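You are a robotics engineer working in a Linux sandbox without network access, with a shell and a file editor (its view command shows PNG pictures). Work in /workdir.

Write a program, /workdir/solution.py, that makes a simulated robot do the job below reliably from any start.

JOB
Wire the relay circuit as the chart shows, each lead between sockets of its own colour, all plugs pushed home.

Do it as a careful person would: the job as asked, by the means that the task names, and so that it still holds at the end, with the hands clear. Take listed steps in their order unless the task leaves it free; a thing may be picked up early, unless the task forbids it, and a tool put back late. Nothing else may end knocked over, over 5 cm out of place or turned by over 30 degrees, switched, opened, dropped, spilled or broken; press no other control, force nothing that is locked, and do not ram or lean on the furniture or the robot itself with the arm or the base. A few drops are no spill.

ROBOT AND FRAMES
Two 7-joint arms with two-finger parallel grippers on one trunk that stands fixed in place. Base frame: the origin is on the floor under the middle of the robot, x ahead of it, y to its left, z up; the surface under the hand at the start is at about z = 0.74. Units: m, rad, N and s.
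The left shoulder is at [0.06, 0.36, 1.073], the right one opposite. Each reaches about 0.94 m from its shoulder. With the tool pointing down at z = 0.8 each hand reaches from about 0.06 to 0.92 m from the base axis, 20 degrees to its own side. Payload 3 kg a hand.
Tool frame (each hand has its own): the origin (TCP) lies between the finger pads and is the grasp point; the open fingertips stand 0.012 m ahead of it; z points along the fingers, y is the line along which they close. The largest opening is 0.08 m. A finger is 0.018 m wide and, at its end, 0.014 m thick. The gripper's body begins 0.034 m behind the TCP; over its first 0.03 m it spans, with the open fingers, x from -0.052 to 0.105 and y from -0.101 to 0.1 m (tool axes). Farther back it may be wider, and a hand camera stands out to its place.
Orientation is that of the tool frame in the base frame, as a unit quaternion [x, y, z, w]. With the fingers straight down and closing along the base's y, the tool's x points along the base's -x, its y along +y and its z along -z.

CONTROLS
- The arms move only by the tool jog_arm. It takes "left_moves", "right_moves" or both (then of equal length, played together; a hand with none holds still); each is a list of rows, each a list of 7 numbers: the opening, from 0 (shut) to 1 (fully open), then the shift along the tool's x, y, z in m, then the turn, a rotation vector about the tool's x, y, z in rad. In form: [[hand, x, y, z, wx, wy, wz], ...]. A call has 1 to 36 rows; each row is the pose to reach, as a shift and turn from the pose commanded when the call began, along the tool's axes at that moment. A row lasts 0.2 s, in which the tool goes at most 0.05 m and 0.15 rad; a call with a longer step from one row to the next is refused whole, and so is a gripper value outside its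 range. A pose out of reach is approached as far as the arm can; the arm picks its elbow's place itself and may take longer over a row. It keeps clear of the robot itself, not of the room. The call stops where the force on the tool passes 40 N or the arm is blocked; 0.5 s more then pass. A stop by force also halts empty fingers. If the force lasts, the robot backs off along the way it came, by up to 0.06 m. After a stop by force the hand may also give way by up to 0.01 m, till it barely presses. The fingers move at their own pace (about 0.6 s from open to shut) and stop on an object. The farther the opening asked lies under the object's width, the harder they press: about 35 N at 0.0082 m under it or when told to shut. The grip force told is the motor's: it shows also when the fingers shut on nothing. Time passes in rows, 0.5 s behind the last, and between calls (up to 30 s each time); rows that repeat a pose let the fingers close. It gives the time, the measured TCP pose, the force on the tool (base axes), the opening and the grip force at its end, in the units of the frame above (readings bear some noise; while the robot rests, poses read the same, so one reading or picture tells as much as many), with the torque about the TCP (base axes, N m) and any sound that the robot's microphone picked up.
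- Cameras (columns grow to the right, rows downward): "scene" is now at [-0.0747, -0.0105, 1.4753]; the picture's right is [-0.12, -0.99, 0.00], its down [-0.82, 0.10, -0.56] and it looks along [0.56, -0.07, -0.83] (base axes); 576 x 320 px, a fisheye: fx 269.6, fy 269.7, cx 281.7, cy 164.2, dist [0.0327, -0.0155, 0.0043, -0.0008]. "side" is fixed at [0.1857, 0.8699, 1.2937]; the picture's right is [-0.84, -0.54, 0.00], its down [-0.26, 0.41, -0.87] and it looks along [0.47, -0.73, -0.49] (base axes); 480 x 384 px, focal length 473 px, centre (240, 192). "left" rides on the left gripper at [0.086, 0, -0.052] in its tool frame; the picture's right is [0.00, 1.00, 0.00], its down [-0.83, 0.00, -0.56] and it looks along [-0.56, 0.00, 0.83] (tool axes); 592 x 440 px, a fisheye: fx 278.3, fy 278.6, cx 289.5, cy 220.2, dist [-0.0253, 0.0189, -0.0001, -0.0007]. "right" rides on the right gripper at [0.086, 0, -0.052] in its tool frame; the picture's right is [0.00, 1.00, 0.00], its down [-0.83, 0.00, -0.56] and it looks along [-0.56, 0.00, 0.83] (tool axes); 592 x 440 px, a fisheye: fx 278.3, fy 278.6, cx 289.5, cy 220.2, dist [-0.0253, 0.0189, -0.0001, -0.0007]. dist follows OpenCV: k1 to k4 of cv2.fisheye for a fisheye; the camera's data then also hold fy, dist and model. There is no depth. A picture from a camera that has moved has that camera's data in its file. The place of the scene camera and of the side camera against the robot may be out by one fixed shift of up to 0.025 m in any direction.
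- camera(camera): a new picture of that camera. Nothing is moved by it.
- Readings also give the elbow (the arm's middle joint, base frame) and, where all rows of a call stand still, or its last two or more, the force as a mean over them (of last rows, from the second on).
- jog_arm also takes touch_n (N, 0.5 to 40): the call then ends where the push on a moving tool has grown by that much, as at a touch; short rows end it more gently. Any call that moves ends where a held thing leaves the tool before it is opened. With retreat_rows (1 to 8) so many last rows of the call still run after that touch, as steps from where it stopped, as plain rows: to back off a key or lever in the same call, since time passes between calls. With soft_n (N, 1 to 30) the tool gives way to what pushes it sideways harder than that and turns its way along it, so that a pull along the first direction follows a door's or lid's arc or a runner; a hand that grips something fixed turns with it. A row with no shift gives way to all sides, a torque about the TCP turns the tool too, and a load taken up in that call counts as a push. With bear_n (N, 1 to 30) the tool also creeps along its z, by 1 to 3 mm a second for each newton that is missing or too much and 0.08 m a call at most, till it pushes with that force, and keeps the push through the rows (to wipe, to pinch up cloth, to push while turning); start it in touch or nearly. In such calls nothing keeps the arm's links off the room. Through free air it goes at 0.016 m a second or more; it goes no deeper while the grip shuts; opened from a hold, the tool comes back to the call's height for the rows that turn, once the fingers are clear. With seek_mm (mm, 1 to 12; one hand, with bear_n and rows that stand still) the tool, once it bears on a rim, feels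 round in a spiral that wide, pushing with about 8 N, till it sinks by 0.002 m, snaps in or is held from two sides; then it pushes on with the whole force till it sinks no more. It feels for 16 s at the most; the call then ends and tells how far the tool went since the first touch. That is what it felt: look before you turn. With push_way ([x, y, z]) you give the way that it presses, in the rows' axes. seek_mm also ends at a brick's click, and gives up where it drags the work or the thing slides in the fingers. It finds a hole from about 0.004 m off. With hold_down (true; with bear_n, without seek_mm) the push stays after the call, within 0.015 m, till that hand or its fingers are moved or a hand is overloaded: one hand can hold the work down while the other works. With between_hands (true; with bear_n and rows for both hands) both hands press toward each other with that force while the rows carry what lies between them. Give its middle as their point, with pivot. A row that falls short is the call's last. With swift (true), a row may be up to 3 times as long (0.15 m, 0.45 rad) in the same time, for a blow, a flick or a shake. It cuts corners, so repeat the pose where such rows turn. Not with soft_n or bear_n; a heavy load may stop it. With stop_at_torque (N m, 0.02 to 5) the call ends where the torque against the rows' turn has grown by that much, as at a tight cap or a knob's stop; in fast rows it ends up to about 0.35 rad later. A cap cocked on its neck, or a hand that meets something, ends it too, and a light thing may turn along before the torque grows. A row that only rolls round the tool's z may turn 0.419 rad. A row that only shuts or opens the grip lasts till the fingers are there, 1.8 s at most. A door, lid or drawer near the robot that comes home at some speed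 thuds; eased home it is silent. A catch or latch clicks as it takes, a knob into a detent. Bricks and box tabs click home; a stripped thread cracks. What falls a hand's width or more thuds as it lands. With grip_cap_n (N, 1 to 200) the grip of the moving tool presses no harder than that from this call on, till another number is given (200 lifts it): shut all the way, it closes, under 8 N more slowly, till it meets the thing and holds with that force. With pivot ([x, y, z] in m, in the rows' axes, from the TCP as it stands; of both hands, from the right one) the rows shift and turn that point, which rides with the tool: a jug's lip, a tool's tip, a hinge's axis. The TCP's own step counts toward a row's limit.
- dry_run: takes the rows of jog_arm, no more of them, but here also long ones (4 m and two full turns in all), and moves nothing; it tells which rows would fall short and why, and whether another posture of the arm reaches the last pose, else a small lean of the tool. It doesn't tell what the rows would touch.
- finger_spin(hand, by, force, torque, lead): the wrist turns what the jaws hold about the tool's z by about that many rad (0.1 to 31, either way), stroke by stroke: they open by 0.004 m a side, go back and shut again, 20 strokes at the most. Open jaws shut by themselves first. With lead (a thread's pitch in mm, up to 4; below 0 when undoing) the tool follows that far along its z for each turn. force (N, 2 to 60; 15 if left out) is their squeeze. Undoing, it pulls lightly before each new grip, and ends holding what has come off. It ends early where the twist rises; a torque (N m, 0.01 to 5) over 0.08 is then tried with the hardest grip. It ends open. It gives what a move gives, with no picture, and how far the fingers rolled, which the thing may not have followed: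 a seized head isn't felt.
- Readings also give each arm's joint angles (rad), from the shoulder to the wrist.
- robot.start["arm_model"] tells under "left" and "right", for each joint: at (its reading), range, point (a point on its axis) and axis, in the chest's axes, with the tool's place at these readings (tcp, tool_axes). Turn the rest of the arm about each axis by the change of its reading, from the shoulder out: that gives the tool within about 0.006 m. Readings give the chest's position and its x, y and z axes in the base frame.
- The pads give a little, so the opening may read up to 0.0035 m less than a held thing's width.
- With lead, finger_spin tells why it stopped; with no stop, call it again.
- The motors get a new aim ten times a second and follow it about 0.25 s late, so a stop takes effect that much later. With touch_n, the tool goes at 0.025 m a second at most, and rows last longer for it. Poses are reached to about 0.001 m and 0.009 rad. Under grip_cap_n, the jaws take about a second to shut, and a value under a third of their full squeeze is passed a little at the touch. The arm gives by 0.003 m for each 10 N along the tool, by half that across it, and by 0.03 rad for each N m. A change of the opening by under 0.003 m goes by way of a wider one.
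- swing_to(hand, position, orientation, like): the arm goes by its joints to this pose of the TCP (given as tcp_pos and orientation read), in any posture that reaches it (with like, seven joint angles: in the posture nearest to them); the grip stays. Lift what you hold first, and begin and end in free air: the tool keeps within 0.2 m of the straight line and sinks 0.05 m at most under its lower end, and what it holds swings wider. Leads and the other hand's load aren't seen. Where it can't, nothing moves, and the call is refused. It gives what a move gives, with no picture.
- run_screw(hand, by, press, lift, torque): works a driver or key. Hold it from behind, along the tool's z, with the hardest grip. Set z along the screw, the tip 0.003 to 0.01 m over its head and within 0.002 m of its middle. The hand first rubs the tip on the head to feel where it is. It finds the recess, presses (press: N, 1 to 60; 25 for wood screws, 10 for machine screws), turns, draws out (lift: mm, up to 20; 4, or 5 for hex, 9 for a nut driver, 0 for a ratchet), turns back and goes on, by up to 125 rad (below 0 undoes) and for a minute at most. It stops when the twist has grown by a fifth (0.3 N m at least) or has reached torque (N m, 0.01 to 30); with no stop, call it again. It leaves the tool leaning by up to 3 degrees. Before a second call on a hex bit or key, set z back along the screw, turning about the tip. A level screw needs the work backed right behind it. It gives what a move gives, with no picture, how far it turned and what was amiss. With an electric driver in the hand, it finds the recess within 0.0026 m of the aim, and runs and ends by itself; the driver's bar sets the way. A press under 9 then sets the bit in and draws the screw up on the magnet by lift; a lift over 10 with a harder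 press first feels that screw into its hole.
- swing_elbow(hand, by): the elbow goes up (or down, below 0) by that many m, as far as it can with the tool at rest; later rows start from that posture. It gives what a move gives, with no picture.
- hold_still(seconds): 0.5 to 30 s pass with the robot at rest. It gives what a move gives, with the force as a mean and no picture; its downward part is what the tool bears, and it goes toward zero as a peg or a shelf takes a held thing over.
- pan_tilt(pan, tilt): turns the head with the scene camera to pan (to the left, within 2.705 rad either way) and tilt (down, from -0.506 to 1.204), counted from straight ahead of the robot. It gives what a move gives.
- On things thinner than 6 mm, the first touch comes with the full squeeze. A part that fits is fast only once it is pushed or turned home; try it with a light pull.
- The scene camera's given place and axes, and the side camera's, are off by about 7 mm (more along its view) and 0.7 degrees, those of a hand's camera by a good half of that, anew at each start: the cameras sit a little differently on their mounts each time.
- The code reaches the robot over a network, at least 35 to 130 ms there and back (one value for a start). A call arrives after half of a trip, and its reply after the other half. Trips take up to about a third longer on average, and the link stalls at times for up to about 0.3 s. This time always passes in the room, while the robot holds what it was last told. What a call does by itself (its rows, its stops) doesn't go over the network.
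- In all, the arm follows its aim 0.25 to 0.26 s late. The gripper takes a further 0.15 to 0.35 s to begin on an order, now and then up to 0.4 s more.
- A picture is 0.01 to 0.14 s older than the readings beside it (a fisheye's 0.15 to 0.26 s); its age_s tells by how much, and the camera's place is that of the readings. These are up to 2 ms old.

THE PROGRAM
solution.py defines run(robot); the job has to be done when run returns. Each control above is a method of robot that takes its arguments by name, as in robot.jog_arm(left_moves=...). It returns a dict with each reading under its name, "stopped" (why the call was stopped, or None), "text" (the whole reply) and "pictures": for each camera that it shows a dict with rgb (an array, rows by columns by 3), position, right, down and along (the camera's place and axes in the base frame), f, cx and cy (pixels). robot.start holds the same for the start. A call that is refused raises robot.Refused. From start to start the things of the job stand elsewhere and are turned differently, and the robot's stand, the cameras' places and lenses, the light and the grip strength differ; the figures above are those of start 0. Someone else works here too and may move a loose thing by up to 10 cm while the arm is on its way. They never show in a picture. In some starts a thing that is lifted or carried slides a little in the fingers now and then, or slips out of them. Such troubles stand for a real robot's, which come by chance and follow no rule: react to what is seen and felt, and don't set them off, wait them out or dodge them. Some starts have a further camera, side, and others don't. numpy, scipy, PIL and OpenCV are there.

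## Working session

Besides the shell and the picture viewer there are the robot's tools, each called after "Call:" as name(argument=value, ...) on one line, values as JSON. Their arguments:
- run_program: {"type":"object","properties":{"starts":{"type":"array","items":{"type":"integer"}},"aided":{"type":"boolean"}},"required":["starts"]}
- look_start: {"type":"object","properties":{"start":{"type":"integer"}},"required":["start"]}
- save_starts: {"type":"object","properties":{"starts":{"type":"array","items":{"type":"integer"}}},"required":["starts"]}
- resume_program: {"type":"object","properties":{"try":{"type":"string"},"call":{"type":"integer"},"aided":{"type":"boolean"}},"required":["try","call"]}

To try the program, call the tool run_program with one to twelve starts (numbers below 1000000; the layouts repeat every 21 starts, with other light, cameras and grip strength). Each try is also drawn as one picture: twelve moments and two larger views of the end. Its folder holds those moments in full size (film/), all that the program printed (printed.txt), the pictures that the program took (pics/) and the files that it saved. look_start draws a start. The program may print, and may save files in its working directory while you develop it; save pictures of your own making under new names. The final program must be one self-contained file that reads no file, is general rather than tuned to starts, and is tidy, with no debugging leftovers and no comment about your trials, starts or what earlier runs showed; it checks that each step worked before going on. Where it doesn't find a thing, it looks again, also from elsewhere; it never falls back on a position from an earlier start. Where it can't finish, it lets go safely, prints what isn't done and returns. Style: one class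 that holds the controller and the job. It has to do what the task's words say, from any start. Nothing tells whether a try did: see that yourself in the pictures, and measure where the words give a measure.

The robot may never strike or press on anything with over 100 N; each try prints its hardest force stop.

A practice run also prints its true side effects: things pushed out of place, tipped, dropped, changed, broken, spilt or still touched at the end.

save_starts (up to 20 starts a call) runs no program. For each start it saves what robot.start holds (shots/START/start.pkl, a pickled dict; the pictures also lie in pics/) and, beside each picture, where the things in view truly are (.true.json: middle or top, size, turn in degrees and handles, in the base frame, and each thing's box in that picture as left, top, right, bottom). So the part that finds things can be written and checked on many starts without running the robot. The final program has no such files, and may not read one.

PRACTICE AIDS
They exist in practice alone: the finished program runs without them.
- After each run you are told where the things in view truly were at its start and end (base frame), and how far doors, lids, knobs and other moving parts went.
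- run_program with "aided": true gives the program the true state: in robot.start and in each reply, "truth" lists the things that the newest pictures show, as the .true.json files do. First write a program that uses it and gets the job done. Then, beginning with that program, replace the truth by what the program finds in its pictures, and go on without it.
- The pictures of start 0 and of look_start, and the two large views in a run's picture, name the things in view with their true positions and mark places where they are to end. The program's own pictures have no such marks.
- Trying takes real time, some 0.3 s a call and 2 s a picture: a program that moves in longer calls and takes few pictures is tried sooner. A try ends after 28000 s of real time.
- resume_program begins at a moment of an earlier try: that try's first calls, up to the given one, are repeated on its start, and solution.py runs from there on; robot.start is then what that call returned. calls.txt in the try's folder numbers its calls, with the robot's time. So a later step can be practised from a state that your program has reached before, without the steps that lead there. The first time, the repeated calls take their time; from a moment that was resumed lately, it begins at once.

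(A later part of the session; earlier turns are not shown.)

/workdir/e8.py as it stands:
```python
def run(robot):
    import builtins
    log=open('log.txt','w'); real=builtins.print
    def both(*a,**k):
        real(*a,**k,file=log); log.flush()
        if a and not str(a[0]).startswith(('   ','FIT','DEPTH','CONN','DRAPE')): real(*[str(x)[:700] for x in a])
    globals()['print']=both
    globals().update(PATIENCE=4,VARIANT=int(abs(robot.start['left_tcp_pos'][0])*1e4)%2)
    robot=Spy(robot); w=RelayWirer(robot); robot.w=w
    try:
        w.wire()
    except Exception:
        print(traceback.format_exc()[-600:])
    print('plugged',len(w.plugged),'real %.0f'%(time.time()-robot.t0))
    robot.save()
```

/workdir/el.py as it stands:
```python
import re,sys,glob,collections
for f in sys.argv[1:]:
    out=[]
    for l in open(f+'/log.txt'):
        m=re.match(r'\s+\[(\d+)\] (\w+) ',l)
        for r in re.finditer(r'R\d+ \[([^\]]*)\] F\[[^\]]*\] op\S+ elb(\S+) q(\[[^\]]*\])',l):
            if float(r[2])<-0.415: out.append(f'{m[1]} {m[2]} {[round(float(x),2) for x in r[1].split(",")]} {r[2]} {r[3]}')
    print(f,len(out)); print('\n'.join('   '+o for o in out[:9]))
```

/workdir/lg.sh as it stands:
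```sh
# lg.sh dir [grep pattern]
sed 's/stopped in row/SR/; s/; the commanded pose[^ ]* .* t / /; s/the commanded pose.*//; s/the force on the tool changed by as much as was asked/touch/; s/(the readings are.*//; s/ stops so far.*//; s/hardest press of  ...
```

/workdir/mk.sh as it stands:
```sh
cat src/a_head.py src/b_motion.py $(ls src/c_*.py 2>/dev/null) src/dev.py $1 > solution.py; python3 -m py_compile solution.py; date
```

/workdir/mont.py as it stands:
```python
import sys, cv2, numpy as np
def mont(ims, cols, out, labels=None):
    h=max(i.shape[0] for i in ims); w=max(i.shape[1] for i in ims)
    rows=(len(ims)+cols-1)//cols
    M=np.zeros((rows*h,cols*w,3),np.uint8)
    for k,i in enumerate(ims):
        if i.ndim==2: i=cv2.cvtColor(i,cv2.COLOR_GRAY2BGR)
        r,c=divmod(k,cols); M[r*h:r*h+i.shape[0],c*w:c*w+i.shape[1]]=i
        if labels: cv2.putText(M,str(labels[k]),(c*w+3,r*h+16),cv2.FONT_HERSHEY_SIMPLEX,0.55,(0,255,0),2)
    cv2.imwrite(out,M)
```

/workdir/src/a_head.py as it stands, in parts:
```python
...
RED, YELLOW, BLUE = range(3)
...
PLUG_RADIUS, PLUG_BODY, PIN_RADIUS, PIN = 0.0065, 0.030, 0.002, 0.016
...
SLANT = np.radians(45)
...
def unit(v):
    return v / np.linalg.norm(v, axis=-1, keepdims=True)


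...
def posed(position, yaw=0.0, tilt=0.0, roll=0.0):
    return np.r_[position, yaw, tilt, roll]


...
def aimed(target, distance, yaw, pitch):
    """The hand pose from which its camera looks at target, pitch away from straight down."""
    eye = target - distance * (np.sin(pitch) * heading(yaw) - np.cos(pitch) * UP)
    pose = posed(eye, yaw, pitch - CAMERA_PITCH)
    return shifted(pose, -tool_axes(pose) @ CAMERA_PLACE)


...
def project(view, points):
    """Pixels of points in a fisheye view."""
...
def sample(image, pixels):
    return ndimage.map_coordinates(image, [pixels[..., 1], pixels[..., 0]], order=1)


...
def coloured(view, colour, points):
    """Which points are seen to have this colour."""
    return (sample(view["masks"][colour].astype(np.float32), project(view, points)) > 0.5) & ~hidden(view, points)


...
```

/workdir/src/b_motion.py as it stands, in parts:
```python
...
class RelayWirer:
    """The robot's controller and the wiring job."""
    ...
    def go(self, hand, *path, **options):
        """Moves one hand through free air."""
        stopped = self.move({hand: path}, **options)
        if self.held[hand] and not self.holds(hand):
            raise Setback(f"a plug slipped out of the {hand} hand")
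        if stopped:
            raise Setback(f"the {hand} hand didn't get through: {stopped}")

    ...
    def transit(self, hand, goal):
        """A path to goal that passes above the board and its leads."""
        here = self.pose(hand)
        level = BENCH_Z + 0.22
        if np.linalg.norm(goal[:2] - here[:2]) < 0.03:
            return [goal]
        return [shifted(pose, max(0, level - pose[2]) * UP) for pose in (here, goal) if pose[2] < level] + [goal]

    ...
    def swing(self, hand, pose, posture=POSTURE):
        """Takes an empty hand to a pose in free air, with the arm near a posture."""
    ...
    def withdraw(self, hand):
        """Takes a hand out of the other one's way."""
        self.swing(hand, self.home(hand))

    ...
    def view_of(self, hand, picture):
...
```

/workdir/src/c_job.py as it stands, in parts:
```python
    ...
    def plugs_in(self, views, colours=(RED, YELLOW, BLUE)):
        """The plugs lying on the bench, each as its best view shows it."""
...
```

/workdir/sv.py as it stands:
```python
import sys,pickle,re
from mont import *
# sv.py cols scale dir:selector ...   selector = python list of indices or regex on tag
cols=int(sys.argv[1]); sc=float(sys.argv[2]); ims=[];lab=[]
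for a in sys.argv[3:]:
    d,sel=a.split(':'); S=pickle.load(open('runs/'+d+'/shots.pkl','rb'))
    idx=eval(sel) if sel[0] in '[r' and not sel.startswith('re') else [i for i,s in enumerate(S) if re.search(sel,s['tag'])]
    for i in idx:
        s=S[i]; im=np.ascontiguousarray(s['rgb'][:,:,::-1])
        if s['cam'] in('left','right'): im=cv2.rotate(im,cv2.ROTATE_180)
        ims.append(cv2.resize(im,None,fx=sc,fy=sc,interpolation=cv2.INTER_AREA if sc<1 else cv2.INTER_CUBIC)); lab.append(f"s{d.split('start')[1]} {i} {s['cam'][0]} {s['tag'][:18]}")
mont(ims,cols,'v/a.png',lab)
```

```bash
cd /workdir && sh lg.sh runs/013_start4 . 150 | grep -B16 -A14 "no loose yellow" ; echo ......; sh lg.sh runs/013_start4 . 150 | grep -B10 -A3 "can't be gripped"; echo ......; sh lg.sh runs/013_start8 . 150 | grep -B10 -A3 "can't be gripped"
```

```text
   [427] swing t=780.1 R0 [0.5201, -0.4292, 1.04] F[-0.2, -0.3, -0.6] op20.7 elb-0.37 q[-0.1, -0.1, -0.0, -0.0, 1.3]  
   [428] look_from t=782.1 L7 [0.427, 0.2111, 1.0312] F[-0.17, -0.27, 0.08] op20.6 elb0.34 q[0.1, -0.2, 0.2, 0.2, 1.3] R7 [0.4263, -0.2678, 1.0296] F[
   [429] shot 99 left look_from/stage
   [430] shot 100 right look_from/stage
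   [431] look_from t=784.5 L7 [0.5715, 0.3301, 1.0223] F[0.39, 0.4, -0.16] op20.6 elb0.36 q[-0.0, 0.1, 0.1, 0.0, 1.2] R7 [0.5708, -0.3895, 1.0224] F[0
   [432] shot 101 left look_from/stage
   [433] shot 102 right look_from/stage
   [434] look_from t=787.6 L6 [0.4212, 0.3712, 1.0331] F[-0.36, 0.44, -0.25] op20.6 elb0.36 q[-0.0, -0.2, 0.0, -0.0, 1.5] R6 [0.4238, -0.4299, 1.0306]
   [435] shot 103 left look_from/stage
   [436] shot 104 right look_from/stage
   [437] look_from t=790.2 L8 [0.5867, 0.2097, 1.0313] F[0.63, -0.51, 0.24] op20.6 elb0.33 q[0.1, 0.3, 0.2, 0.1, 1.5] R8 [0.5857, -0.2704, 1.0338] F[0
   [438] shot 105 left look_from/stage
   [439] shot 106 right look_from/stage
   [440] look_from t=792.6 L7 [0.6401, 0.3904, 1.0105] F[0.73, 0.71, -0.29] op20.6 elb0.37 q[-0.1, 0.2, 0.0, -0.0, 1.1] R7 [0.6377, -0.4496, 1.0109] F
   [441] shot 107 left look_from/stage
   [442] shot 108 right look_from/stage
VALVE Y+ to RELAY 14: no loose yellow plug is to be seen
   [443] swing t=796.3 L4 [0.5196, 0.3705, 1.0394] F[0.5, 0.6, 0.2] op20.6 elb0.36 q[-0.1, -0.1, 0.0, -0.0, 1.3]  
   [444] swing t=797.8 R4 [0.5189, -0.4274, 1.0406] F[0.3, 0.7, 0.8] op20.7 elb-0.37 q[-0.1, -0.1, -0.0, -0.0, 1.3]  
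   [445] look_from t=799.8 L7 [0.4252, 0.21, 1.0315] F[-0.38, -0.78, 0.1] op20.6 elb0.34 q[0.1, -0.2, 0.2, 0.2, 1.3] R7 [0.4264, -0.268, 1.0317] F[-0.
   [446] shot 109 left look_from/stage
   [447] shot 110 right look_from/stage
   [448] look_from t=802.1 L7 [0.5744, 0.3331, 1.0212] F[0.33, 0.44, 0.06] op20.6 elb0.36 q[-0.0, 0.1, 0.1, 0.0, 1.2] R7 [0.5712, -0.3892, 1.0216] F[0
   [449] shot 111 left look_from/stage
   [450] shot 112 right look_from/stage
   [451] swing t=804.8 R2 [0.5195, -0.429, 1.0401] F[0.3, -0.3, -0.1] op20.7 elb-0.37 q[-0.1, -0.1, -0.0, -0.0, 1.3]  
   [452] look_closely t=807.7 L11 [0.4609, 0.2003, 0.824] F[0.25, 0.23, -0.92] op49.9 elb0.32 q[0.2, 0.3, 0.2, -0.0, 0.7]  
   [453] shot 113 left look_closely/take
   [454] pick t=809.9 L4 [0.4868, 0.1959, 0.7816] F[0.4, -0.6, -0.5] op20.7 elb0.31 q[0.1, 0.5, 0.2, 0.0, 1.0]  
   [455] lower t=812.0 L14 [0.4875, 0.1965, 0.7589] F[0.2, -0.1, 0.7] op20.6 elb0.31 q[0.1, 0.6, 0.2, 0.0, 1.0] SR 8: touch; 
   [456] grip t=813.2 L1 [0.4864, 0.1965, 0.7591] F[-0.03, -0.2, 0.95] op11.2 elb0.31 q[0.1, 0.6, 0.2, 0.0, 0.9]  
......
   [611] swing t=1092.1 R0 [0.5203, -0.4297, 1.04] F[-1.3, 0.8, -0.1] op21.0 elb-0.37 q[0.1, -0.1, -0.2, -0.0, 1.3]  
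   [612] look_from t=1094.1 L7 [0.4247, 0.2118, 1.0306] F[-0.46, -0.66, -0.16] op21.6 elb0.35 q[0.2, -0.2, 0.1, 0.1, 1.3] R7 [0.4266, -0.2691, 1.0314]
   [613] shot 147 left look_from/stage
   [614] shot 148 right look_from/stage
   [615] look_from t=1096.5 L7 [0.574, 0.3288, 1.0244] F[0.81, 0.36, -0.02] op21.6 elb0.35 q[0.0, 0.1, 0.0, 0.0, 1.2] R7 [0.5692, -0.3863, 1.0194] F[0
   [616] shot 149 left look_from/stage
   [617] shot 150 right look_from/stage
   [618] swing t=1099.4 R2 [0.5216, -0.4292, 1.0422] F[0.2, 0.6, 0.1] op21.0 elb-0.37 q[0.1, -0.1, -0.2, -0.0, 1.3]  
   [619] look_closely t=1104.0 L19 [0.5197, 0.393, 0.8225] F[0.2, -0.49, -0.31] op49.3 elb0.37 q[0.0, 0.3, -0.1, -0.6, 0.4]  
   [620] shot 151 left look_closely/take
RELAY A2 to SUPPLY 0V a: a plug can't be gripped where it was seen
   [621] swing t=1107.5 L13 [0.5187, 0.3703, 1.0396] F[-0.3, 1.0, 0.1] op49.3 elb0.36 q[0.0, -0.1, -0.0, -0.0, 1.3]  
   [622] look_from t=1109.6 L7 [0.4279, 0.2105, 1.0307] F[-0.44, -0.83, -0.01] op49.3 elb0.34 q[0.2, -0.2, 0.1, 0.1, 1.3] R7 [0.4263, -0.2726, 1.0305]
   [623] shot 152 left look_from/stage
......
DEPTH [-0.0007 -0.0009 -0.0006] snap
   [162] grip t=268.7 R1 [0.6619, 0.0376, 0.8241] F[0.04, 0.18, 0.42] op21.4 elb-0.21 q[0.6, 0.8, 0.0, -1.6, 0.4]  
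   [163] plug_in t=269.7 R2 [0.6261, 0.0388, 0.8596] F[-0.4, -0.4, -0.8] op21.4 elb-0.22 q[0.6, 0.6, 0.0, -1.6, 0.4]  
   [164] plug_in t=271.4 R6 [0.5924, 0.0393, 1.0073] F[0.5, -0.1, 0.4] op21.4 elb-0.27 q[0.6, 0.3, 0.1, -1.3, 0.5]  
   [165] swing t=274.6 R0 [0.5198, -0.4293, 1.04] F[0.0, 0.1, -0.3] op21.4 elb-0.37 q[0.0, -0.1, -0.2, -0.0, 1.3]  
   [166] swing t=276.5 L0 [0.4343, 0.0385, 1.0033] F[0.5, 0.1, 0.3] op21.0 elb0.31 q[0.3, -0.0, 0.4, 0.1, 1.1]  
   [167] look_from t=277.7 L3 [0.4347, 0.0386, 1.0031] F[0.25, 0.41, 0.05] op21.0 elb0.31 q[0.3, -0.0, 0.4, 0.1, 1.1]  
   [168] shot 42 left look_from/take_tail
   [169] look_closely t=280.3 L8 [0.4579, 0.0485, 0.8218] F[0.08, -0.1, -0.45] op49.7 elb0.29 q[0.2, 0.6, 0.3, 0.4, 1.2]  
   [170] shot 43 left look_closely/take_tail
SUPPLY 24V a to SENSOR IN: a plug can't be gripped where it was seen
   [171] swing t=282.0 L5 [0.4621, 0.0481, 1.0049] F[-0.3, -0.4, -0.4] op49.7 elb0.31 q[0.1, 0.3, 0.3, 0.5, 1.5]  
   [172] swing t=283.9 L0 [0.52, 0.3706, 1.0402] F[-0.1, -0.3, -0.4] op49.7 elb0.36 q[-0.1, -0.1, 0.1, 0.0, 1.3]  
   [173] swing t=285.6 L0 [0.4338, 0.038, 1.0027] F[-0.4, 0.5, -0.7] op49.7 elb0.31 q[0.2, -0.0, 0.4, 0.1, 1.1]  
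```

```bash
cd /workdir && sh lg.sh runs/013_start6 . 190 | grep -B10 -A3 "slipped out"; echo ......; sh lg.sh runs/013_start19 . 190 | grep -B10 -A3 "slipped out"; echo ......; sh lg.sh runs/013_start2 . 190 | grep -B10 -A3 "met something"
```

```text
   [68] swing t=119.4 R0 [0.435, -0.0882, 1.0033] F[-0.5, 0.0, 0.2] op80.2 elb-0.32 q[0.1, -0.1, 0.5, 0.2, 1.1]  
   [69] look_from t=120.6 R3 [0.4356, -0.088, 1.0035] F[-0.01, 0.0, -0.02] op80.2 elb-0.32 q[0.1, -0.1, 0.5, 0.2, 1.1]  
   [70] shot 20 right look_from/take_head
   [71] look_closely t=124.2 R12 [0.3978, -0.0059, 0.8245] F[0.15, -0.01, -0.49] op49.7 elb-0.28 q[0.2, 0.6, 0.4, 0.4, 1.1]  
   [72] shot 21 right look_closely/take_head
   [73] pick t=125.9 R3 [0.396, -0.0072, 0.7791] F[0.2, 1.0, -0.4] op25.8 elb-0.27 q[0.2, 0.7, 0.4, 0.4, 1.1]  
   [74] lower t=128.7 R13 [0.3963, -0.0081, 0.755] F[-0.5, -0.3, 0.6] op25.8 elb-0.27 q[0.2, 0.7, 0.4, 0.4, 1.0] SR 11: touch; 
   [75] grip t=129.9 R1 [0.3963, -0.0081, 0.7551] F[0.22, -0.16, 0.14] op12.2 elb-0.27 q[0.2, 0.7, 0.4, 0.4, 1.0]  
   [76] pick t=131.1 R3 [0.3956, -0.0083, 0.8147] F[-0.1, 0.3, -0.5] op12.2 elb-0.27 q[0.2, 0.6, 0.4, 0.4, 1.1]  
   [77] plug_in t=135.3 R14 [0.4308, -0.0438, 0.8768] F[0.0, 0.1, -0.7] op0.2 elb-0.09 q[2.1, 0.9, -1.4, 1.2, 1.1] SR 8: the held thing left the tool; 
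RELAY 11 to SUPPLY 24V b: a plug slipped out of the right hand
   [78] grip t=136.5 R1 [0.4312, -0.043, 0.8761] F[0.17, 0.03, -0.12] op21.2 elb-0.09 q[2.1, 0.9, -1.4, 1.2, 1.1]  
   [79] swing t=138.0 R4 [0.4326, -0.0434, 0.9998] F[-0.1, 0.0, 0.3] op21.2 elb-0.12 q[2.2, 0.9, -1.7, 0.9, 1.3]  
   [80] swing t=142.6 R0 [0.5199, -0.4806, 1.0399] F[0.0, 0.0, 0.5] op21.2 elb-0.38 q[0.1, -0.0, -0.4, -0.1, 1.3]  
......
   [213] swing t=366.5 L7 [0.4859, 0.0001, 1.0021] F[0.1, 1.0, -0.2] op20.7 elb0.3 q[0.2, 0.2, 0.5, 0.0, 1.1]  
   [214] look_from t=367.6 L3 [0.4839, 0.0039, 1.0009] F[0.2, 0.12, -0.17] op20.7 elb0.3 q[0.2, 0.2, 0.5, 0.0, 1.1]  
   [215] shot 50 left look_from/take_head
   [216] look_closely t=371.5 L13 [0.4326, 0.0777, 0.8269] F[0.06, -0.16, -0.6] op49.3 elb0.28 q[0.2, 0.7, 0.5, -0.1, 1.4]  
   [217] shot 51 left look_closely/take_head
   [218] pick t=373.0 L3 [0.4358, 0.0758, 0.7796] F[0.5, -0.6, 0.0] op25.4 elb0.27 q[0.2, 0.8, 0.4, -0.2, 1.4]  
   [219] lower t=375.5 L13 [0.437, 0.0759, 0.7549] F[-0.3, 0.2, 0.9] op25.4 elb0.27 q[0.2, 0.8, 0.4, -0.2, 1.4] SR 10: touch; 
   [220] grip t=376.7 L1 [0.4381, 0.0758, 0.755] F[0.02, 0.1, -0.14] op12.1 elb0.26 q[0.2, 0.8, 0.4, -0.2, 1.4]  
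   [221] pick t=377.9 L3 [0.4379, 0.0769, 0.8132] F[-0.1, 0.5, 0.3] op12.1 elb0.27 q[0.2, 0.7, 0.5, -0.2, 1.4]  
   [222] plug_in t=380.3 L15 [0.4923, 0.0272, 0.884] F[-0.8, -0.3, 0.1] op0.1 elb0.3 q[0.2, 0.3, 0.5, -0.3, 0.6] SR 10: the held thing left the tool; 
RELAY A1 to SENSOR OUT: a plug slipped out of the left hand
   [223] grip t=381.5 L1 [0.4918, 0.0277, 0.8841] F[0.16, 0.02, 0.32] op20.9 elb0.3 q[0.2, 0.3, 0.5, -0.3, 0.6]  
   [224] swing t=382.7 L3 [0.4891, 0.0272, 1.0004] F[0.6, 0.2, 0.6] op20.9 elb0.31 q[0.1, 0.1, 0.5, -0.1, 0.8]  
   [225] swing t=384.3 L0 [0.5203, 0.37, 1.0404] F[0.2, -0.2, -0.2] op20.9 elb0.36 q[-0.2, -0.1, 0.2, 0.0, 1.3]  
......
   [381] look_closely t=664.7 L13 [0.3283, 0.5041, 0.8287] F[0.3, -0.12, -0.9] op49.8 elb0.39 q[-0.1, 0.1, -0.3, -0.4, 0.8]  
   [382] shot 92 left look_closely/take
   [383] pick t=666.8 L3 [0.3306, 0.5039, 0.7777] F[0.2, 0.1, -0.1] op26.0 elb0.4 q[-0.1, 0.3, -0.3, -0.4, 0.7]  
   [384] settle t=667.6 L1 [0.3326, 0.5035, 0.7803] F[-0.2, 0.1, 1.0] op26.0 elb0.4 q[-0.1, 0.2, -0.3, -0.4, 0.7]  
   [385] lower t=669.0 L14 [0.3342, 0.5043, 0.7675] F[-0.3, -0.6, -1.0] op26.0 elb0.4 q[-0.1, 0.3, -0.2, -0.4, 0.6] SR 5: touch; 
   [386] pick t=669.8 L1 [0.3308, 0.5044, 0.7796] F[-0.9, -0.6, -0.2] op26.0 elb0.4 q[-0.1, 0.2, -0.3, -0.4, 0.7]  
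   [387] shove t=672.0 L8 [0.2914, 0.5271, 0.7773] F[-0.16, 0.03, 0.0] op0.0 elb0.44 q[-0.6, 0.2, -0.1, -0.3, -0.0]  
   [388] lower t=674.0 L7 [0.2912, 0.527, 0.7537] F[0.2, 0.1, 0.0] op0.0 elb0.46 q[-0.6, 0.3, -0.1, -0.3, -0.1]  
   [389] shove t=677.1 L12 [0.3456, 0.5105, 0.7537] F[-0.2, -0.8, -0.3] op0.0 elb0.45 q[-0.5, 0.3, -0.0, -0.2, -0.1]  
   [390] shove t=678.8 L2 [0.3466, 0.5117, 0.8046] F[-1.0, 1.3, -0.3] op0.0 elb0.42 q[-0.8, 0.1, 0.2, -0.1, 0.1]  
VALVE Y+ to RELAY 14: the fingers met something above the bench
   [391] grip t=680.7 L1 [0.3456, 0.5111, 0.8047] F[0.08, -0.22, 0.16] op20.9 elb0.42 q[-0.8, 0.1, 0.2, -0.1, 0.1]  
   [392] swing t=682.4 L5 [0.3447, 0.5097, 0.9997] F[-0.1, 0.4, 0.5] op20.9 elb0.27 q[-0.7, -0.6, 0.2, 0.2, 0.9]  
   [393] swing t=684.2 L0 [0.52, 0.4197, 1.0396] F[-0.2, -0.1, -0.3] op20.9 elb0.36 q[-0.1, -0.1, 0.0, -0.0, 1.3]  
```

```bash
cd /workdir && python3 sv.py 3 1.0 "013_start4:[99,109,113,151]" "013_start8:[42,43]"
```

```text
(no output)
```

View /workdir/v/a.png

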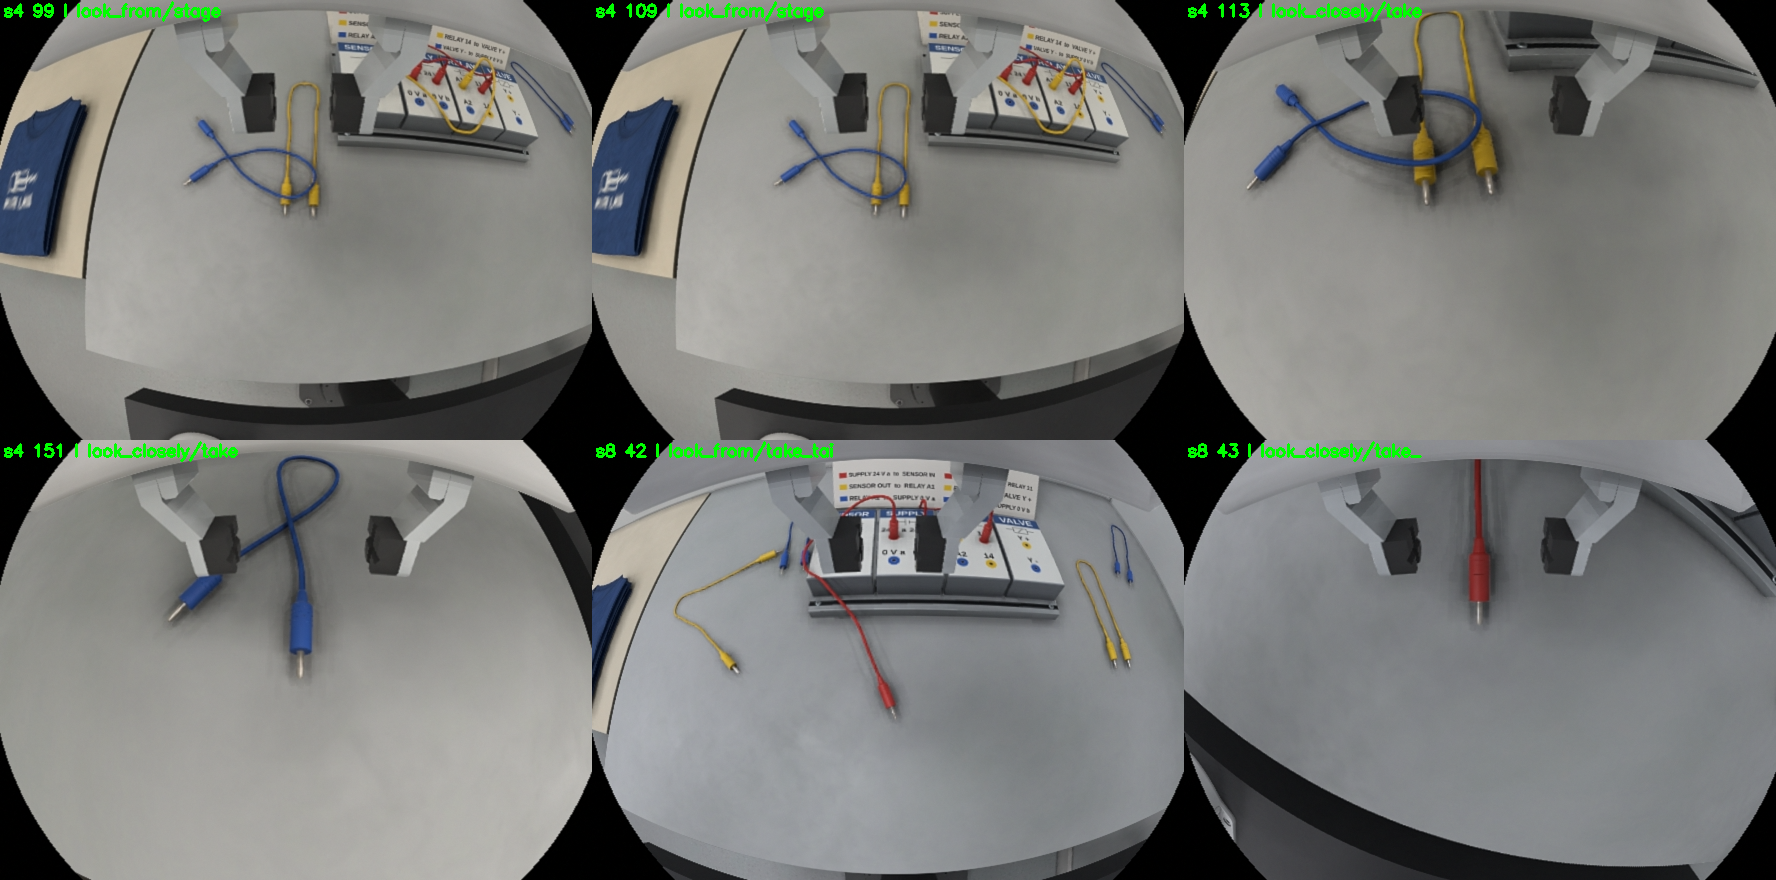

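```bash
cd /workdir && cat off.py | head -40; sh lg.sh runs/013_start8 . 250 | grep -B2 -A3 "shot 43 "; grep -n "dry" runs/013_start8/calls.txt | head -3; sed -n 1,12p runs/013_start8/calls.txt | cut -c1-200
```

```text
# offline harness
import pickle,sys,time,json,glob
exec(open('src/a_head.py').read())
np.set_printoptions(precision=4, suppress=True, linewidth=170)
from mont import mont
def mkview(p,mount=np.zeros(6),rep=None,hand=None,board=None,yaw=0):
    l,_,r=np.linalg.svd(np.array([p[k] for k in('right','down','along')]).T); A=l@r
    chroma,masks=colour_maps(p['rgb'])
    v=dict(eye=np.array(p['position'])+A@mount[:3],axes=A@turn(mount[3:]),focal=np.array([p['f'],p['fy']]),centre=np.array([p['cx'],p['cy']]),lens=np.r_[p['dist'][::-1],1.],chroma=chroma,masks=masks,screens=[],rgb=p['rgb'])
    if rep is not None and 'left_tcp_pos' not in rep:
        R=A@np.linalg.inv(np.array([[0,1,0],[-np.cos(CAMERA_PITCH),0,-np.sin(CAMERA_PITCH)],[-np.sin(CAMERA_PITCH),0,np.cos(CAMERA_PITCH)]]).T); o=p['position']-R@CAMERA_PLACE
        v['screens']+=[(o,R,np.array(finger_box(s,0.08))) for s in(1,-1)]+[(o,R,np.array(PALM))]
    elif rep is not None:
        for h in SIDE:
            o=np.array(rep[h+'_tcp_pos']);R=Rotation.from_quat(rep[h+'_orientation']).as_matrix()
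            v['screens']+=[(o,R,np.array(finger_box(s,rep[h+'_opening']))) for s in(1,-1)]+[(o,R,np.array(PALM))]
    if board is not None: v['screens'].append((board,turn(yaw*UP),np.array(MODULES)))
    return v
def draw(v,plugs,sc=1,crop=None):
    im=cv2.resize(np.ascontiguousarray(v['rgb'][:,:,::-1]),None,fx=sc,fy=sc,interpolation=cv2.INTER_CUBIC)
    for p in plugs:
        uv=(project(v,np.array([p.front-0.03*p.pin,p.front,p.front+0.016*p.pin]))+0.5)*sc-0.5
        cv2.line(im,tuple(uv[0].round().astype(int)),tuple(uv[1].round().astype(int)),(255,255,255),1)
        cv2.circle(im,tuple(uv[2].round().astype(int)),2,(0,255,0),-1)
    return im
   [168] shot 42 left look_from/take_tail
   [169] look_closely t=280.3 L8 [0.4579, 0.0485, 0.8218] F[0.08, -0.1, -0.45] op49.7 elb0.29 q[0.2, 0.6, 0.3, 0.4, 1.2]  
   [170] shot 43 left look_closely/take_tail
SUPPLY 24V a to SENSOR IN: a plug can't be gripped where it was seen
   [171] swing t=282.0 L5 [0.4621, 0.0481, 1.0049] F[-0.3, -0.4, -0.4] op49.7 elb0.31 q[0.1, 0.3, 0.3, 0.5, 1.5]  
   [172] swing t=283.9 L0 [0.52, 0.3706, 1.0402] F[-0.1, -0.3, -0.4] op49.7 elb0.36 q[-0.1, -0.1, 0.1, 0.0, 1.3]  
27:27 40.4 s dry_run
30:30 43.4 s dry_run
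33:33 47.5 s dry_run
1 2.0 s jog_arm
2 4.9 s jog_arm
3 5.0 s camera
4 7.8 s jog_arm
5 7.8 s camera
6 11.1 s jog_arm
7 11.2 s camera
8 14.2 s jog_arm
9 14.3 s camera
10 17.2 s jog_arm
11 20.5 s jog_arm
12 20.6 s camera
```

```bash
cd /workdir && cat > rp.py <<'EOF'
# replay helper: rebuild a RelayWirer at a shot
import pickle,sys
exec(open('src/a_head.py').read()+open('src/b_motion.py').read()+open('src/c_job.py').read())
np.set_printoptions(precision=4, suppress=True, linewidth=170)
from mont import mont
_cache={}
def shots(run):
    if run not in _cache: _cache.clear(); _cache[run]=pickle.load(open(f'runs/{run}/shots.pkl','rb'))
    return _cache[run]
class R:
    Refused=KeyError
    def __init__(s,rep): s.start=rep
def at(run,i):
    s=shots(run)[i]; w=RelayWirer(R(s['rep'])); st=s['state']
    w.board,w.yaw,w.mount,w.plugged=st['board'],st['yaw'],st['mount'],st['plugged']
    v=w.view_of(s['cam'],s); v['rgb']=s['rgb']
    return w,v,s
EOF
cat > x.py <<'EOF'
from rp import *
import rp
for run,i,c in (('013_start8',43,RED),('013_start4',151,BLUE)):
    w,v,s=at(run,i)
    print(run,i,[(p.front,p.pin,p.score) for p in w.plugs_in([v],[c])])
    old=rp.is_plug; rp.is_plug=lambda p:True
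    for p in w.plugs_in([v],[c]):
        sight=unit(p.front-v['eye']); across=unit(np.cross(p.pin,sight))
        body=(p.front-np.linspace(0.003,0.027,9)[:,None,None]*p.pin+np.linspace(-0.005,0.005,7)[:,None]*across)
        print('   raw',p.front,p.pin,p.score,old(p),coloured(v,c,body).mean()); print(coloured(v,c,body).astype(int))
    rp.is_plug=old
EOF
python3 x.py
```

```text
013_start8 43 []
   raw [0.4359 0.0433 0.7465] [-0.9362 -0.3514  0.    ] 1.0 False 1.0
[[1 1 1 1 1 1 1]
 [1 1 1 1 1 1 1]
 [1 1 1 1 1 1 1]
 [1 1 1 1 1 1 1]
 [1 1 1 1 1 1 1]
 [1 1 1 1 1 1 1]
 [1 1 1 1 1 1 1]
 [1 1 1 1 1 1 1]
 [1 1 1 1 1 1 1]]
013_start4 151 []
   raw [0.52   0.4062 0.7465] [-0.0139  0.9999  0.    ] 1.0 False 1.0
[[1 1 1 1 1 1 1]
 [1 1 1 1 1 1 1]
 [1 1 1 1 1 1 1]
 [1 1 1 1 1 1 1]
 [1 1 1 1 1 1 1]
 [1 1 1 1 1 1 1]
 [1 1 1 1 1 1 1]
 [1 1 1 1 1 1 1]
 [1 1 1 1 1 1 1]]
```

```bash
cd /workdir && cat > x.py <<'EOF'
from rp import *
import rp
ims=[]
for run,i,c in (('013_start8',43,RED),('013_start4',151,BLUE)):
    w,v,s=at(run,i)
    old=rp.is_plug; rp.is_plug=lambda p:True
    for p in w.plugs_in([v],[c]):
        sight=unit(p.front-v['eye']); across=unit(np.cross(p.pin,sight))
        ahead = PLUG_RADIUS * abs(p.pin @ sight) + np.array([0.003, 0.006])
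        bp = (p.front + ahead[:, None, None, None] * np.cross(sight, across) + np.outer([1, -1], np.linspace(0, 0.012, 13))[..., None] * across)
        print(coloured(v,c,bp).astype(int), sample(v["lit"], project(v, p.front[None] + PIN / 2 * p.pin)), sample(v["lit"].astype(float), project(v, p.front[None] + PIN / 2 * p.pin)))
        u=project(v,p.front).astype(int)
        im=v['rgb'][u[1]-50:u[1]+50,u[0]-50:u[0]+50,::-1]; m=v['masks'][c][u[1]-50:u[1]+50,u[0]-50:u[0]+50]
        ims+=[cv2.resize(np.ascontiguousarray(im),None,fx=4,fy=4),cv2.resize(np.dstack([m]*3).astype(np.uint8)*255,None,fx=4,fy=4)]
    rp.is_plug=old
mont(ims,4,'v/a.png',['']*4)
EOF
python3 x.py
```

```text
[[[0 0 0 0 0 0 0 0 0 0 0 0 0]
  [0 0 0 0 0 0 0 0 0 0 0 0 0]]

 [[0 0 0 0 0 0 0 0 0 0 0 0 0]
  [0 0 0 0 0 0 0 0 0 0 0 0 0]]] [False] [1.]
[[[0 0 0 0 0 0 0 0 0 0 0 0 0]
  [0 0 0 0 0 0 0 0 0 0 0 0 0]]

 [[0 0 0 0 0 0 0 0 0 0 0 0 0]
  [0 0 0 0 0 0 0 0 0 0 0 0 0]]] [False] [1.]
```

```bash
cd /workdir && cat ls.py; python3 ls.py 013; python3 ls.py 011; python3 ls.py 010; grep -h "held thing left" runs/0{08,09,10,11,13}*/log.txt | cut -c1-110
```

```text
import re,sys,glob,numpy as np
for run in sys.argv[1:]:
    rows=[]
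    for f in sorted(glob.glob(f'runs/{run}_start*/log.txt')):
        st=int(f.split('start')[1].split('/')[0]); kind=None; op=None; low=None; fresh=False
        for l in open(f):
            m=re.search(r'look_closely/(take_\w+)',l)
            if m: kind=m[1][5:]; fresh=True
            m=re.search(r'\] lower .*?\[([^\]]*)\] F\[([^\]]*)\]',l)
            if m: low=[float(x) for x in m[1].split(',')]+[float(m[2].split(',')[2])]
            m=re.search(r'\] grip .*?F\[([^\]]*)\] op(\S+)',l)
            if m and fresh: op=float(m[2]); fz=float(m[1].split(',')[2])
            m=re.match(r'FIT \[([^\]]*)\] (\S+) \[?(\d+)',l)
            if m and fresh and int(m[3])>=22:
                fr=[float(x) for x in m[1].split()]; a=np.radians(float(m[2])); 
                rows.append((st,kind=='tail',float(m[2]),1000*(fr[0]*np.sin(a)+fr[2]*np.cos(a)),1000*(fr[2]*np.sin(a)-fr[0]*np.cos(a)),op,1000*(low[2]-.74),fz)); fresh=False
    R=np.array(rows); print(run,len(R),'cols: start tail lean along below opening z fz')
    for name,sel in (('heads',R[:,1]==0),('tails',R[:,1]==1)):
        print(name,sel.sum(),np.round(np.percentile(R[sel,2:],[10,50,90],axis=0).T,1).tolist())
    print(np.round(R[abs(R[:,2]-44)>7],1).tolist())
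013 128 cols: start tail lean along below opening z fz
heads 65 [[38.1, 42.2, 50.8], [22.5, 24.2, 25.9], [5.6, 7.4, 9.3], [11.5, 11.8, 12.2], [14.9, 15.0, 15.1], [-0.1, 0.2, 0.4]]
tails 63 [[44.2, 45.2, 47.5], [19.7, 23.1, 24.9], [7.7, 8.5, 9.5], [11.5, 11.8, 12.1], [14.9, 15.0, 15.1], [-0.0, 0.2, 0.4]]
[[14.0, 1.0, 56.2, 19.8, 7.3, 11.8, 14.9, 0.4], [14.0, 1.0, 62.3, 15.0, 15.0, 11.8, 15.0, 0.6], [14.0, 1.0, 30.4, 24.4, 3.2, 11.9, 14.9, 0.1], [14.0, 1.0, 56.6, 18.5, 7.5, 11.6, 15.1, 0.0], [19.0, 0.0, 35.6, 25.2, 6.6, 11.9, 15.1, 0.3], [19.0, 0.0, 61.2, 20.3, 12.4, 11.4, 14.9, 0.4], [19.0, 0.0, 29.6, 24.0, 5.3, 11.7, 15.1, 0.2], [2.0, 0.0, 56.7, 22.2, 6.7, 11.6, 14.7, 0.1], [2.0, 0.0, 51.5, 23.3, 7.0, 11.7, 14.9, -0.0], [2.0, 0.0, 34.4, 24.4, 3.8, 12.2, 15.0, 0.1], [4.0, 0.0, 62.7, 19.9, 14.0, 11.6, 14.9, 0.3], [4.0, 0.0, 57.2, 22.6, 7.8, 11.7, 15.0, 0.2], [4.0, 0.0, 56.5, 23.2, 8.7, 11.3, 15.0, 0.4], [4.0, 0.0, 56.0, 23.2, 8.4, 11.6, 15.0, 0.3], [4.0, 0.0, 35.7, 25.6, 5.2, 11.7, 15.1, 0.1], [4.0, 1.0, 53.8, 22.6, 7.6, 11.8, 15.1, 0.3], [8.0, 0.0, 36.0, 23.6, 4.2, 12.2, 14.9, -0.0]]
011 98 cols: start tail lean along below opening z fz
heads 56 [[37.5, 42.8, 46.7], [22.7, 24.2, 25.8], [6.1, 7.8, 9.3], [11.6, 11.9, 12.2], [14.9, 15.0, 15.2], [-0.1, 0.2, 0.4]]
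tails 42 [[43.8, 45.0, 50.6], [20.6, 22.9, 24.5], [8.2, 9.1, 9.7], [11.6, 11.9, 12.2], [14.9, 15.0, 15.2], [0.0, 0.2, 0.4]]
[[10.0, 1.0, 61.1, 16.5, 15.6, 12.2, 15.2, 0.2], [10.0, 0.0, 36.3, 23.2, 5.0, 12.2, 14.9, 0.1], [10.0, 1.0, 52.8, 22.3, 8.2, 12.1, 14.9, 0.0], [14.0, 0.0, 56.1, 23.4, 7.9, 11.3, 15.0, -0.1], [14.0, 1.0, 53.2, 23.0, 7.8, 11.6, 15.1, 0.4], [2.0, 0.0, 54.4, 22.4, 6.8, 11.7, 14.9, 0.2], [2.0, 0.0, 35.7, 25.2, 4.8, 12.2, 15.1, 0.4], [2.0, 0.0, 31.3, 27.4, 1.5, 12.4, 15.1, 0.0], [2.0, 0.0, 59.4, 23.1, 11.5, 11.8, 18.7, 1.3], [3.0, 1.0, 51.2, 18.1, 8.5, 11.9, 15.1, 0.4], [6.0, 0.0, 62.2, 18.7, 14.9, 12.0, 14.9, 0.2], [6.0, 0.0, 32.0, 26.7, 3.2, 12.1, 15.1, 0.3]]
010 0 cols: start tail lean along below opening z fz
   [222] plug_in t=380.3 real 4/912 L15 [0.4923, 0.0272, 0.884] F[-0.8, -0.3, 0.1] op0.1 elb0.3 q[0.2, 0.3, 0.
   [77] plug_in t=135.3 real 13/338 R14 [0.4308, -0.0438, 0.8768] F[0.0, 0.1, -0.7] op0.2 elb-0.09 q[2.1, 0.9,Traceback (most recent call last):
  File "/workdir/ls.py", line 18, in <module>
    for name,sel in (('heads',R[:,1]==0),('tails',R[:,1]==1)):
                              ~^^^^^
IndexError: too many indices for array: array is 1-dimensional, but 2 were indexed
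grep: runs/008*/log.txt: No such file or directory
grep: runs/009*/log.txt: No such file or directory
```

```bash
cd /workdir && cat ds3.py | head -60; python3 el.py runs/013_start* runs/011_start* | cut -c1-120 | head -70
```

```text
exec(open('ih.py').read().split("if __name__")[0])
R=pickle.load(open('ds.pkl','rb')); C={}; V={}
def vw(d,i):
    if d not in C: C.clear(); V.clear(); C[d]=pickle.load(open(d+'/shots.pkl','rb'))
    if i not in V: V[i]=view(C[d][i])
    return V[i]
def feats(v,c,front,pin):
    sight=unit(front-v['eye']); across=unit(np.cross(pin,sight)); onward=np.cross(sight,across)
    ahead=PLUG_RADIUS*abs(pin@sight)+np.array([0.003,0.006])
    aside=np.outer([1,-1],np.linspace(0.0,0.012,13))
    pts=front+ahead[:,None,None,None]*onward+aside[...,None]*across
    seen=sample(v['masks'][c].astype(np.float32),project(v,pts))>0.5
    px=project(v,front+0.008*pin); rgbmax=v['rgb'].max(2)
    inside=sample(rgbmax.astype(np.float32),px[None])[0]>12
    body=front-np.linspace(0.003,0.027,9)[:,None,None]*pin+np.linspace(-0.005,0.005,7)[:,None]*across
    m=sample(v['masks'][c].astype(np.float32),project(v,body)); h=hidden(v,body)
    fill=(m*~h).mean()
    return seen.any(-1).all(), seen[:,0,:2].any(-1).all() or seen[:,1,:2].any(-1).all(), inside, abs(pin@sight), fill
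out=[]
for r in R:
    if r[3]!='M' and r[4]>0.6: 
        v=vw(r[0],r[1]); out.append((r,feats(v,r[2],r[8],r[9]),overlay(v,r[2],r[8],r[9],size=130,span=0.05) if (r[3]=='F' or r[4]<0.9) else None))
bins=[.6,.65,.7,.75,.8,.85,.9,.95,1.01]
ok=lambda f:not f[0] and f[2] and f[4]>0.88
for k in 'TF': print(k,'fill',np.histogram([f[4] for r,f,_ in out if r[3]==k and r[4]>0.68 and not f[0] and not(k=='F' and r[2]==2 and r[4]>.88)],[0,.6,.7,.8,.85,.88,.9,.93,.96,1.01])[0])
for k in 'TF':
    print(k,np.histogram([r[4] for r,f,_ in out if r[3]==k],bins)[0],'kept',np.histogram([r[4] for r,f,_ in out if r[3]==k and ok(f)],bins)[0], 'forks',sum(f[0] for r,f,_ in out if r[3]==k))
F=[(r,f,im) for r,f,im in out if r[3]=='F' and ok(f) and r[4]>0.68 and not (r[2]==2 and r[4]>0.88)]
F.sort(key=lambda x:-x[0][4]); print(len(F))
F=F[::max(1,len(F)//84+1)]
mont([x[2] for x in F],12,'v/a.png',['%.2f f%.2f'%(x[0][4],x[1][4]) for x in F])
runs/013_start0 0

runs/013_start1 0

runs/013_start14 0

runs/013_start19 0

runs/013_start2 0

runs/013_start3 0

runs/013_start4 12
   557 plug_in [0.54, -0.17, 0.92] -0.46 [-1.1, 0.5, 1.4, -2.1, 0.6]
   558 tuck [0.54, -0.17, 0.92] -0.46 [-1.1, 0.5, 1.4, -2.1, 0.6]
   563 plug_in [0.61, -0.17, 0.86] -0.49 [-0.8, 0.8, 1.1, -2.2, 0.7]
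   564 push_home [0.61, -0.17, 0.84] -0.49 [-0.8, 0.8, 1.1, -2.2, 0.8]
   565 settle [0.61, -0.17, 0.84] -0.49 [-0.8, 0.8, 1.1, -2.2, 0.8]
   566 settle [0.61, -0.17, 0.84] -0.49 [-0.8, 0.8, 1.1, -2.2, 0.8]
   567 settle [0.61, -0.17, 0.84] -0.49 [-0.8, 0.8, 1.1, -2.2, 0.8]
   568 push_home [0.61, -0.17, 0.83] -0.49 [-0.8, 0.9, 1.1, -2.3, 0.8]
   569 grip [0.61, -0.17, 0.83] -0.49 [-0.8, 0.9, 1.1, -2.3, 0.8]
runs/013_start5 0

runs/013_start6 0

runs/013_start8 0

runs/011_start0 0

runs/011_start1 0

runs/011_start10 0

runs/011_start14 0

runs/011_start2 9
   374 plug_in [0.53, -0.12, 0.92] -0.43 [-0.9, 0.5, 1.4, -2.0, 0.7]
   379 plug_in [0.61, -0.12, 0.86] -0.45 [-0.6, 0.8, 1.1, -2.2, 0.8]
   380 push_home [0.61, -0.12, 0.84] -0.45 [-0.6, 0.8, 1.1, -2.2, 0.8]
   381 settle [0.61, -0.12, 0.84] -0.45 [-0.6, 0.8, 1.1, -2.2, 0.8]
   382 settle [0.61, -0.12, 0.84] -0.46 [-0.6, 0.9, 1.1, -2.2, 0.8]
   383 settle [0.61, -0.12, 0.84] -0.46 [-0.6, 0.9, 1.1, -2.2, 0.8]
   384 push_home [0.61, -0.12, 0.82] -0.46 [-0.6, 0.9, 1.0, -2.3, 0.9]
   385 grip [0.61, -0.12, 0.82] -0.46 [-0.6, 0.9, 1.0, -2.3, 0.9]
   386 plug_in [0.54, -0.12, 0.98] -0.49 [-1.1, 0.7, 1.6, -1.9, 0.9]
runs/011_start3 0

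runs/011_start6 4
   642 swing [0.52, -0.48, 1.04] -0.53 [-1.8, 0.5, 1.7, -0.5, 1.4]
   715 lay_out [0.29, -0.13, 1.19] -0.45 [1.7, -0.5, -0.8, -0.1, 2.0]
   717 lay_out [0.29, -0.13, 1.13] -0.45 [1.7, -0.5, -0.8, -0.2, 1.8]
   898 swing [0.52, -0.48, 1.04] -0.49 [-1.8, 0.4, 1.7, -0.4, 1.4]
runs/011_start7 0
```

```bash
cd /workdir && mkdir -p old/v3 && cp src/* e8.py old/v3/ && cat > e9.py <<'EOF'
def run(robot):
    w=RelayWirer(robot); w.board=np.array([0.646,-0.08,0.74])
    rng=np.random.default_rng(int(abs(robot.start['left_tcp_pos'][0])*1e4))
    log=open('log.txt','w')
    w.withdraw('left'); h='right'
    def q(): return '%.2f q%s'%(w.readings['right_elbow'][1],np.round(w.readings['right_joint angles'],1)[[0,1,2,4,5]].tolist())
    for k in range(9):
        x,y,yaw,ys=rng.uniform(0.35,0.47),rng.uniform(-0.16,0.18),rng.uniform(-0.7,0.7),rng.choice([-0.12,-0.17,-0.22])
        y+=ys+0.03
        for entry in (ys,-0.04):
            try:
                w.swing(h,aimed(np.array([0.506,ys+0.05,0.74]),0.36,0,np.radians(24)))
                w.go(h,*w.transit(h,posed([x,y,0.815],yaw,-SLANT)))
                a=q()
                st=posed([0.536,ys,0.92],0,SLANT); en=posed([0.536,entry,0.92],0,SLANT)
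                w.go(h,posed([x,y,0.86],yaw,-SLANT/2),en,st,step=0.03)
                b=q()
                w.go(h,posed([0.61,ys,0.87],0,SLANT),step=0.03)
                print('x%.2f y%.2f yaw%.1f ys%.2f entry%.2f'%(x,y,yaw,ys,entry),a,'|',b,'|',q(),file=log,flush=True)
                w.go(h,posed([0.55,ys,0.98],0,SLANT),step=0.03)
            except Exception as e: print('ERR',x,y,yaw,ys,entry,str(e)[:100],file=log,flush=True)
    w.withdraw(h)
EOF
sh mk.sh e9.py
```

```text
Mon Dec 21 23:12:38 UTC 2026
```

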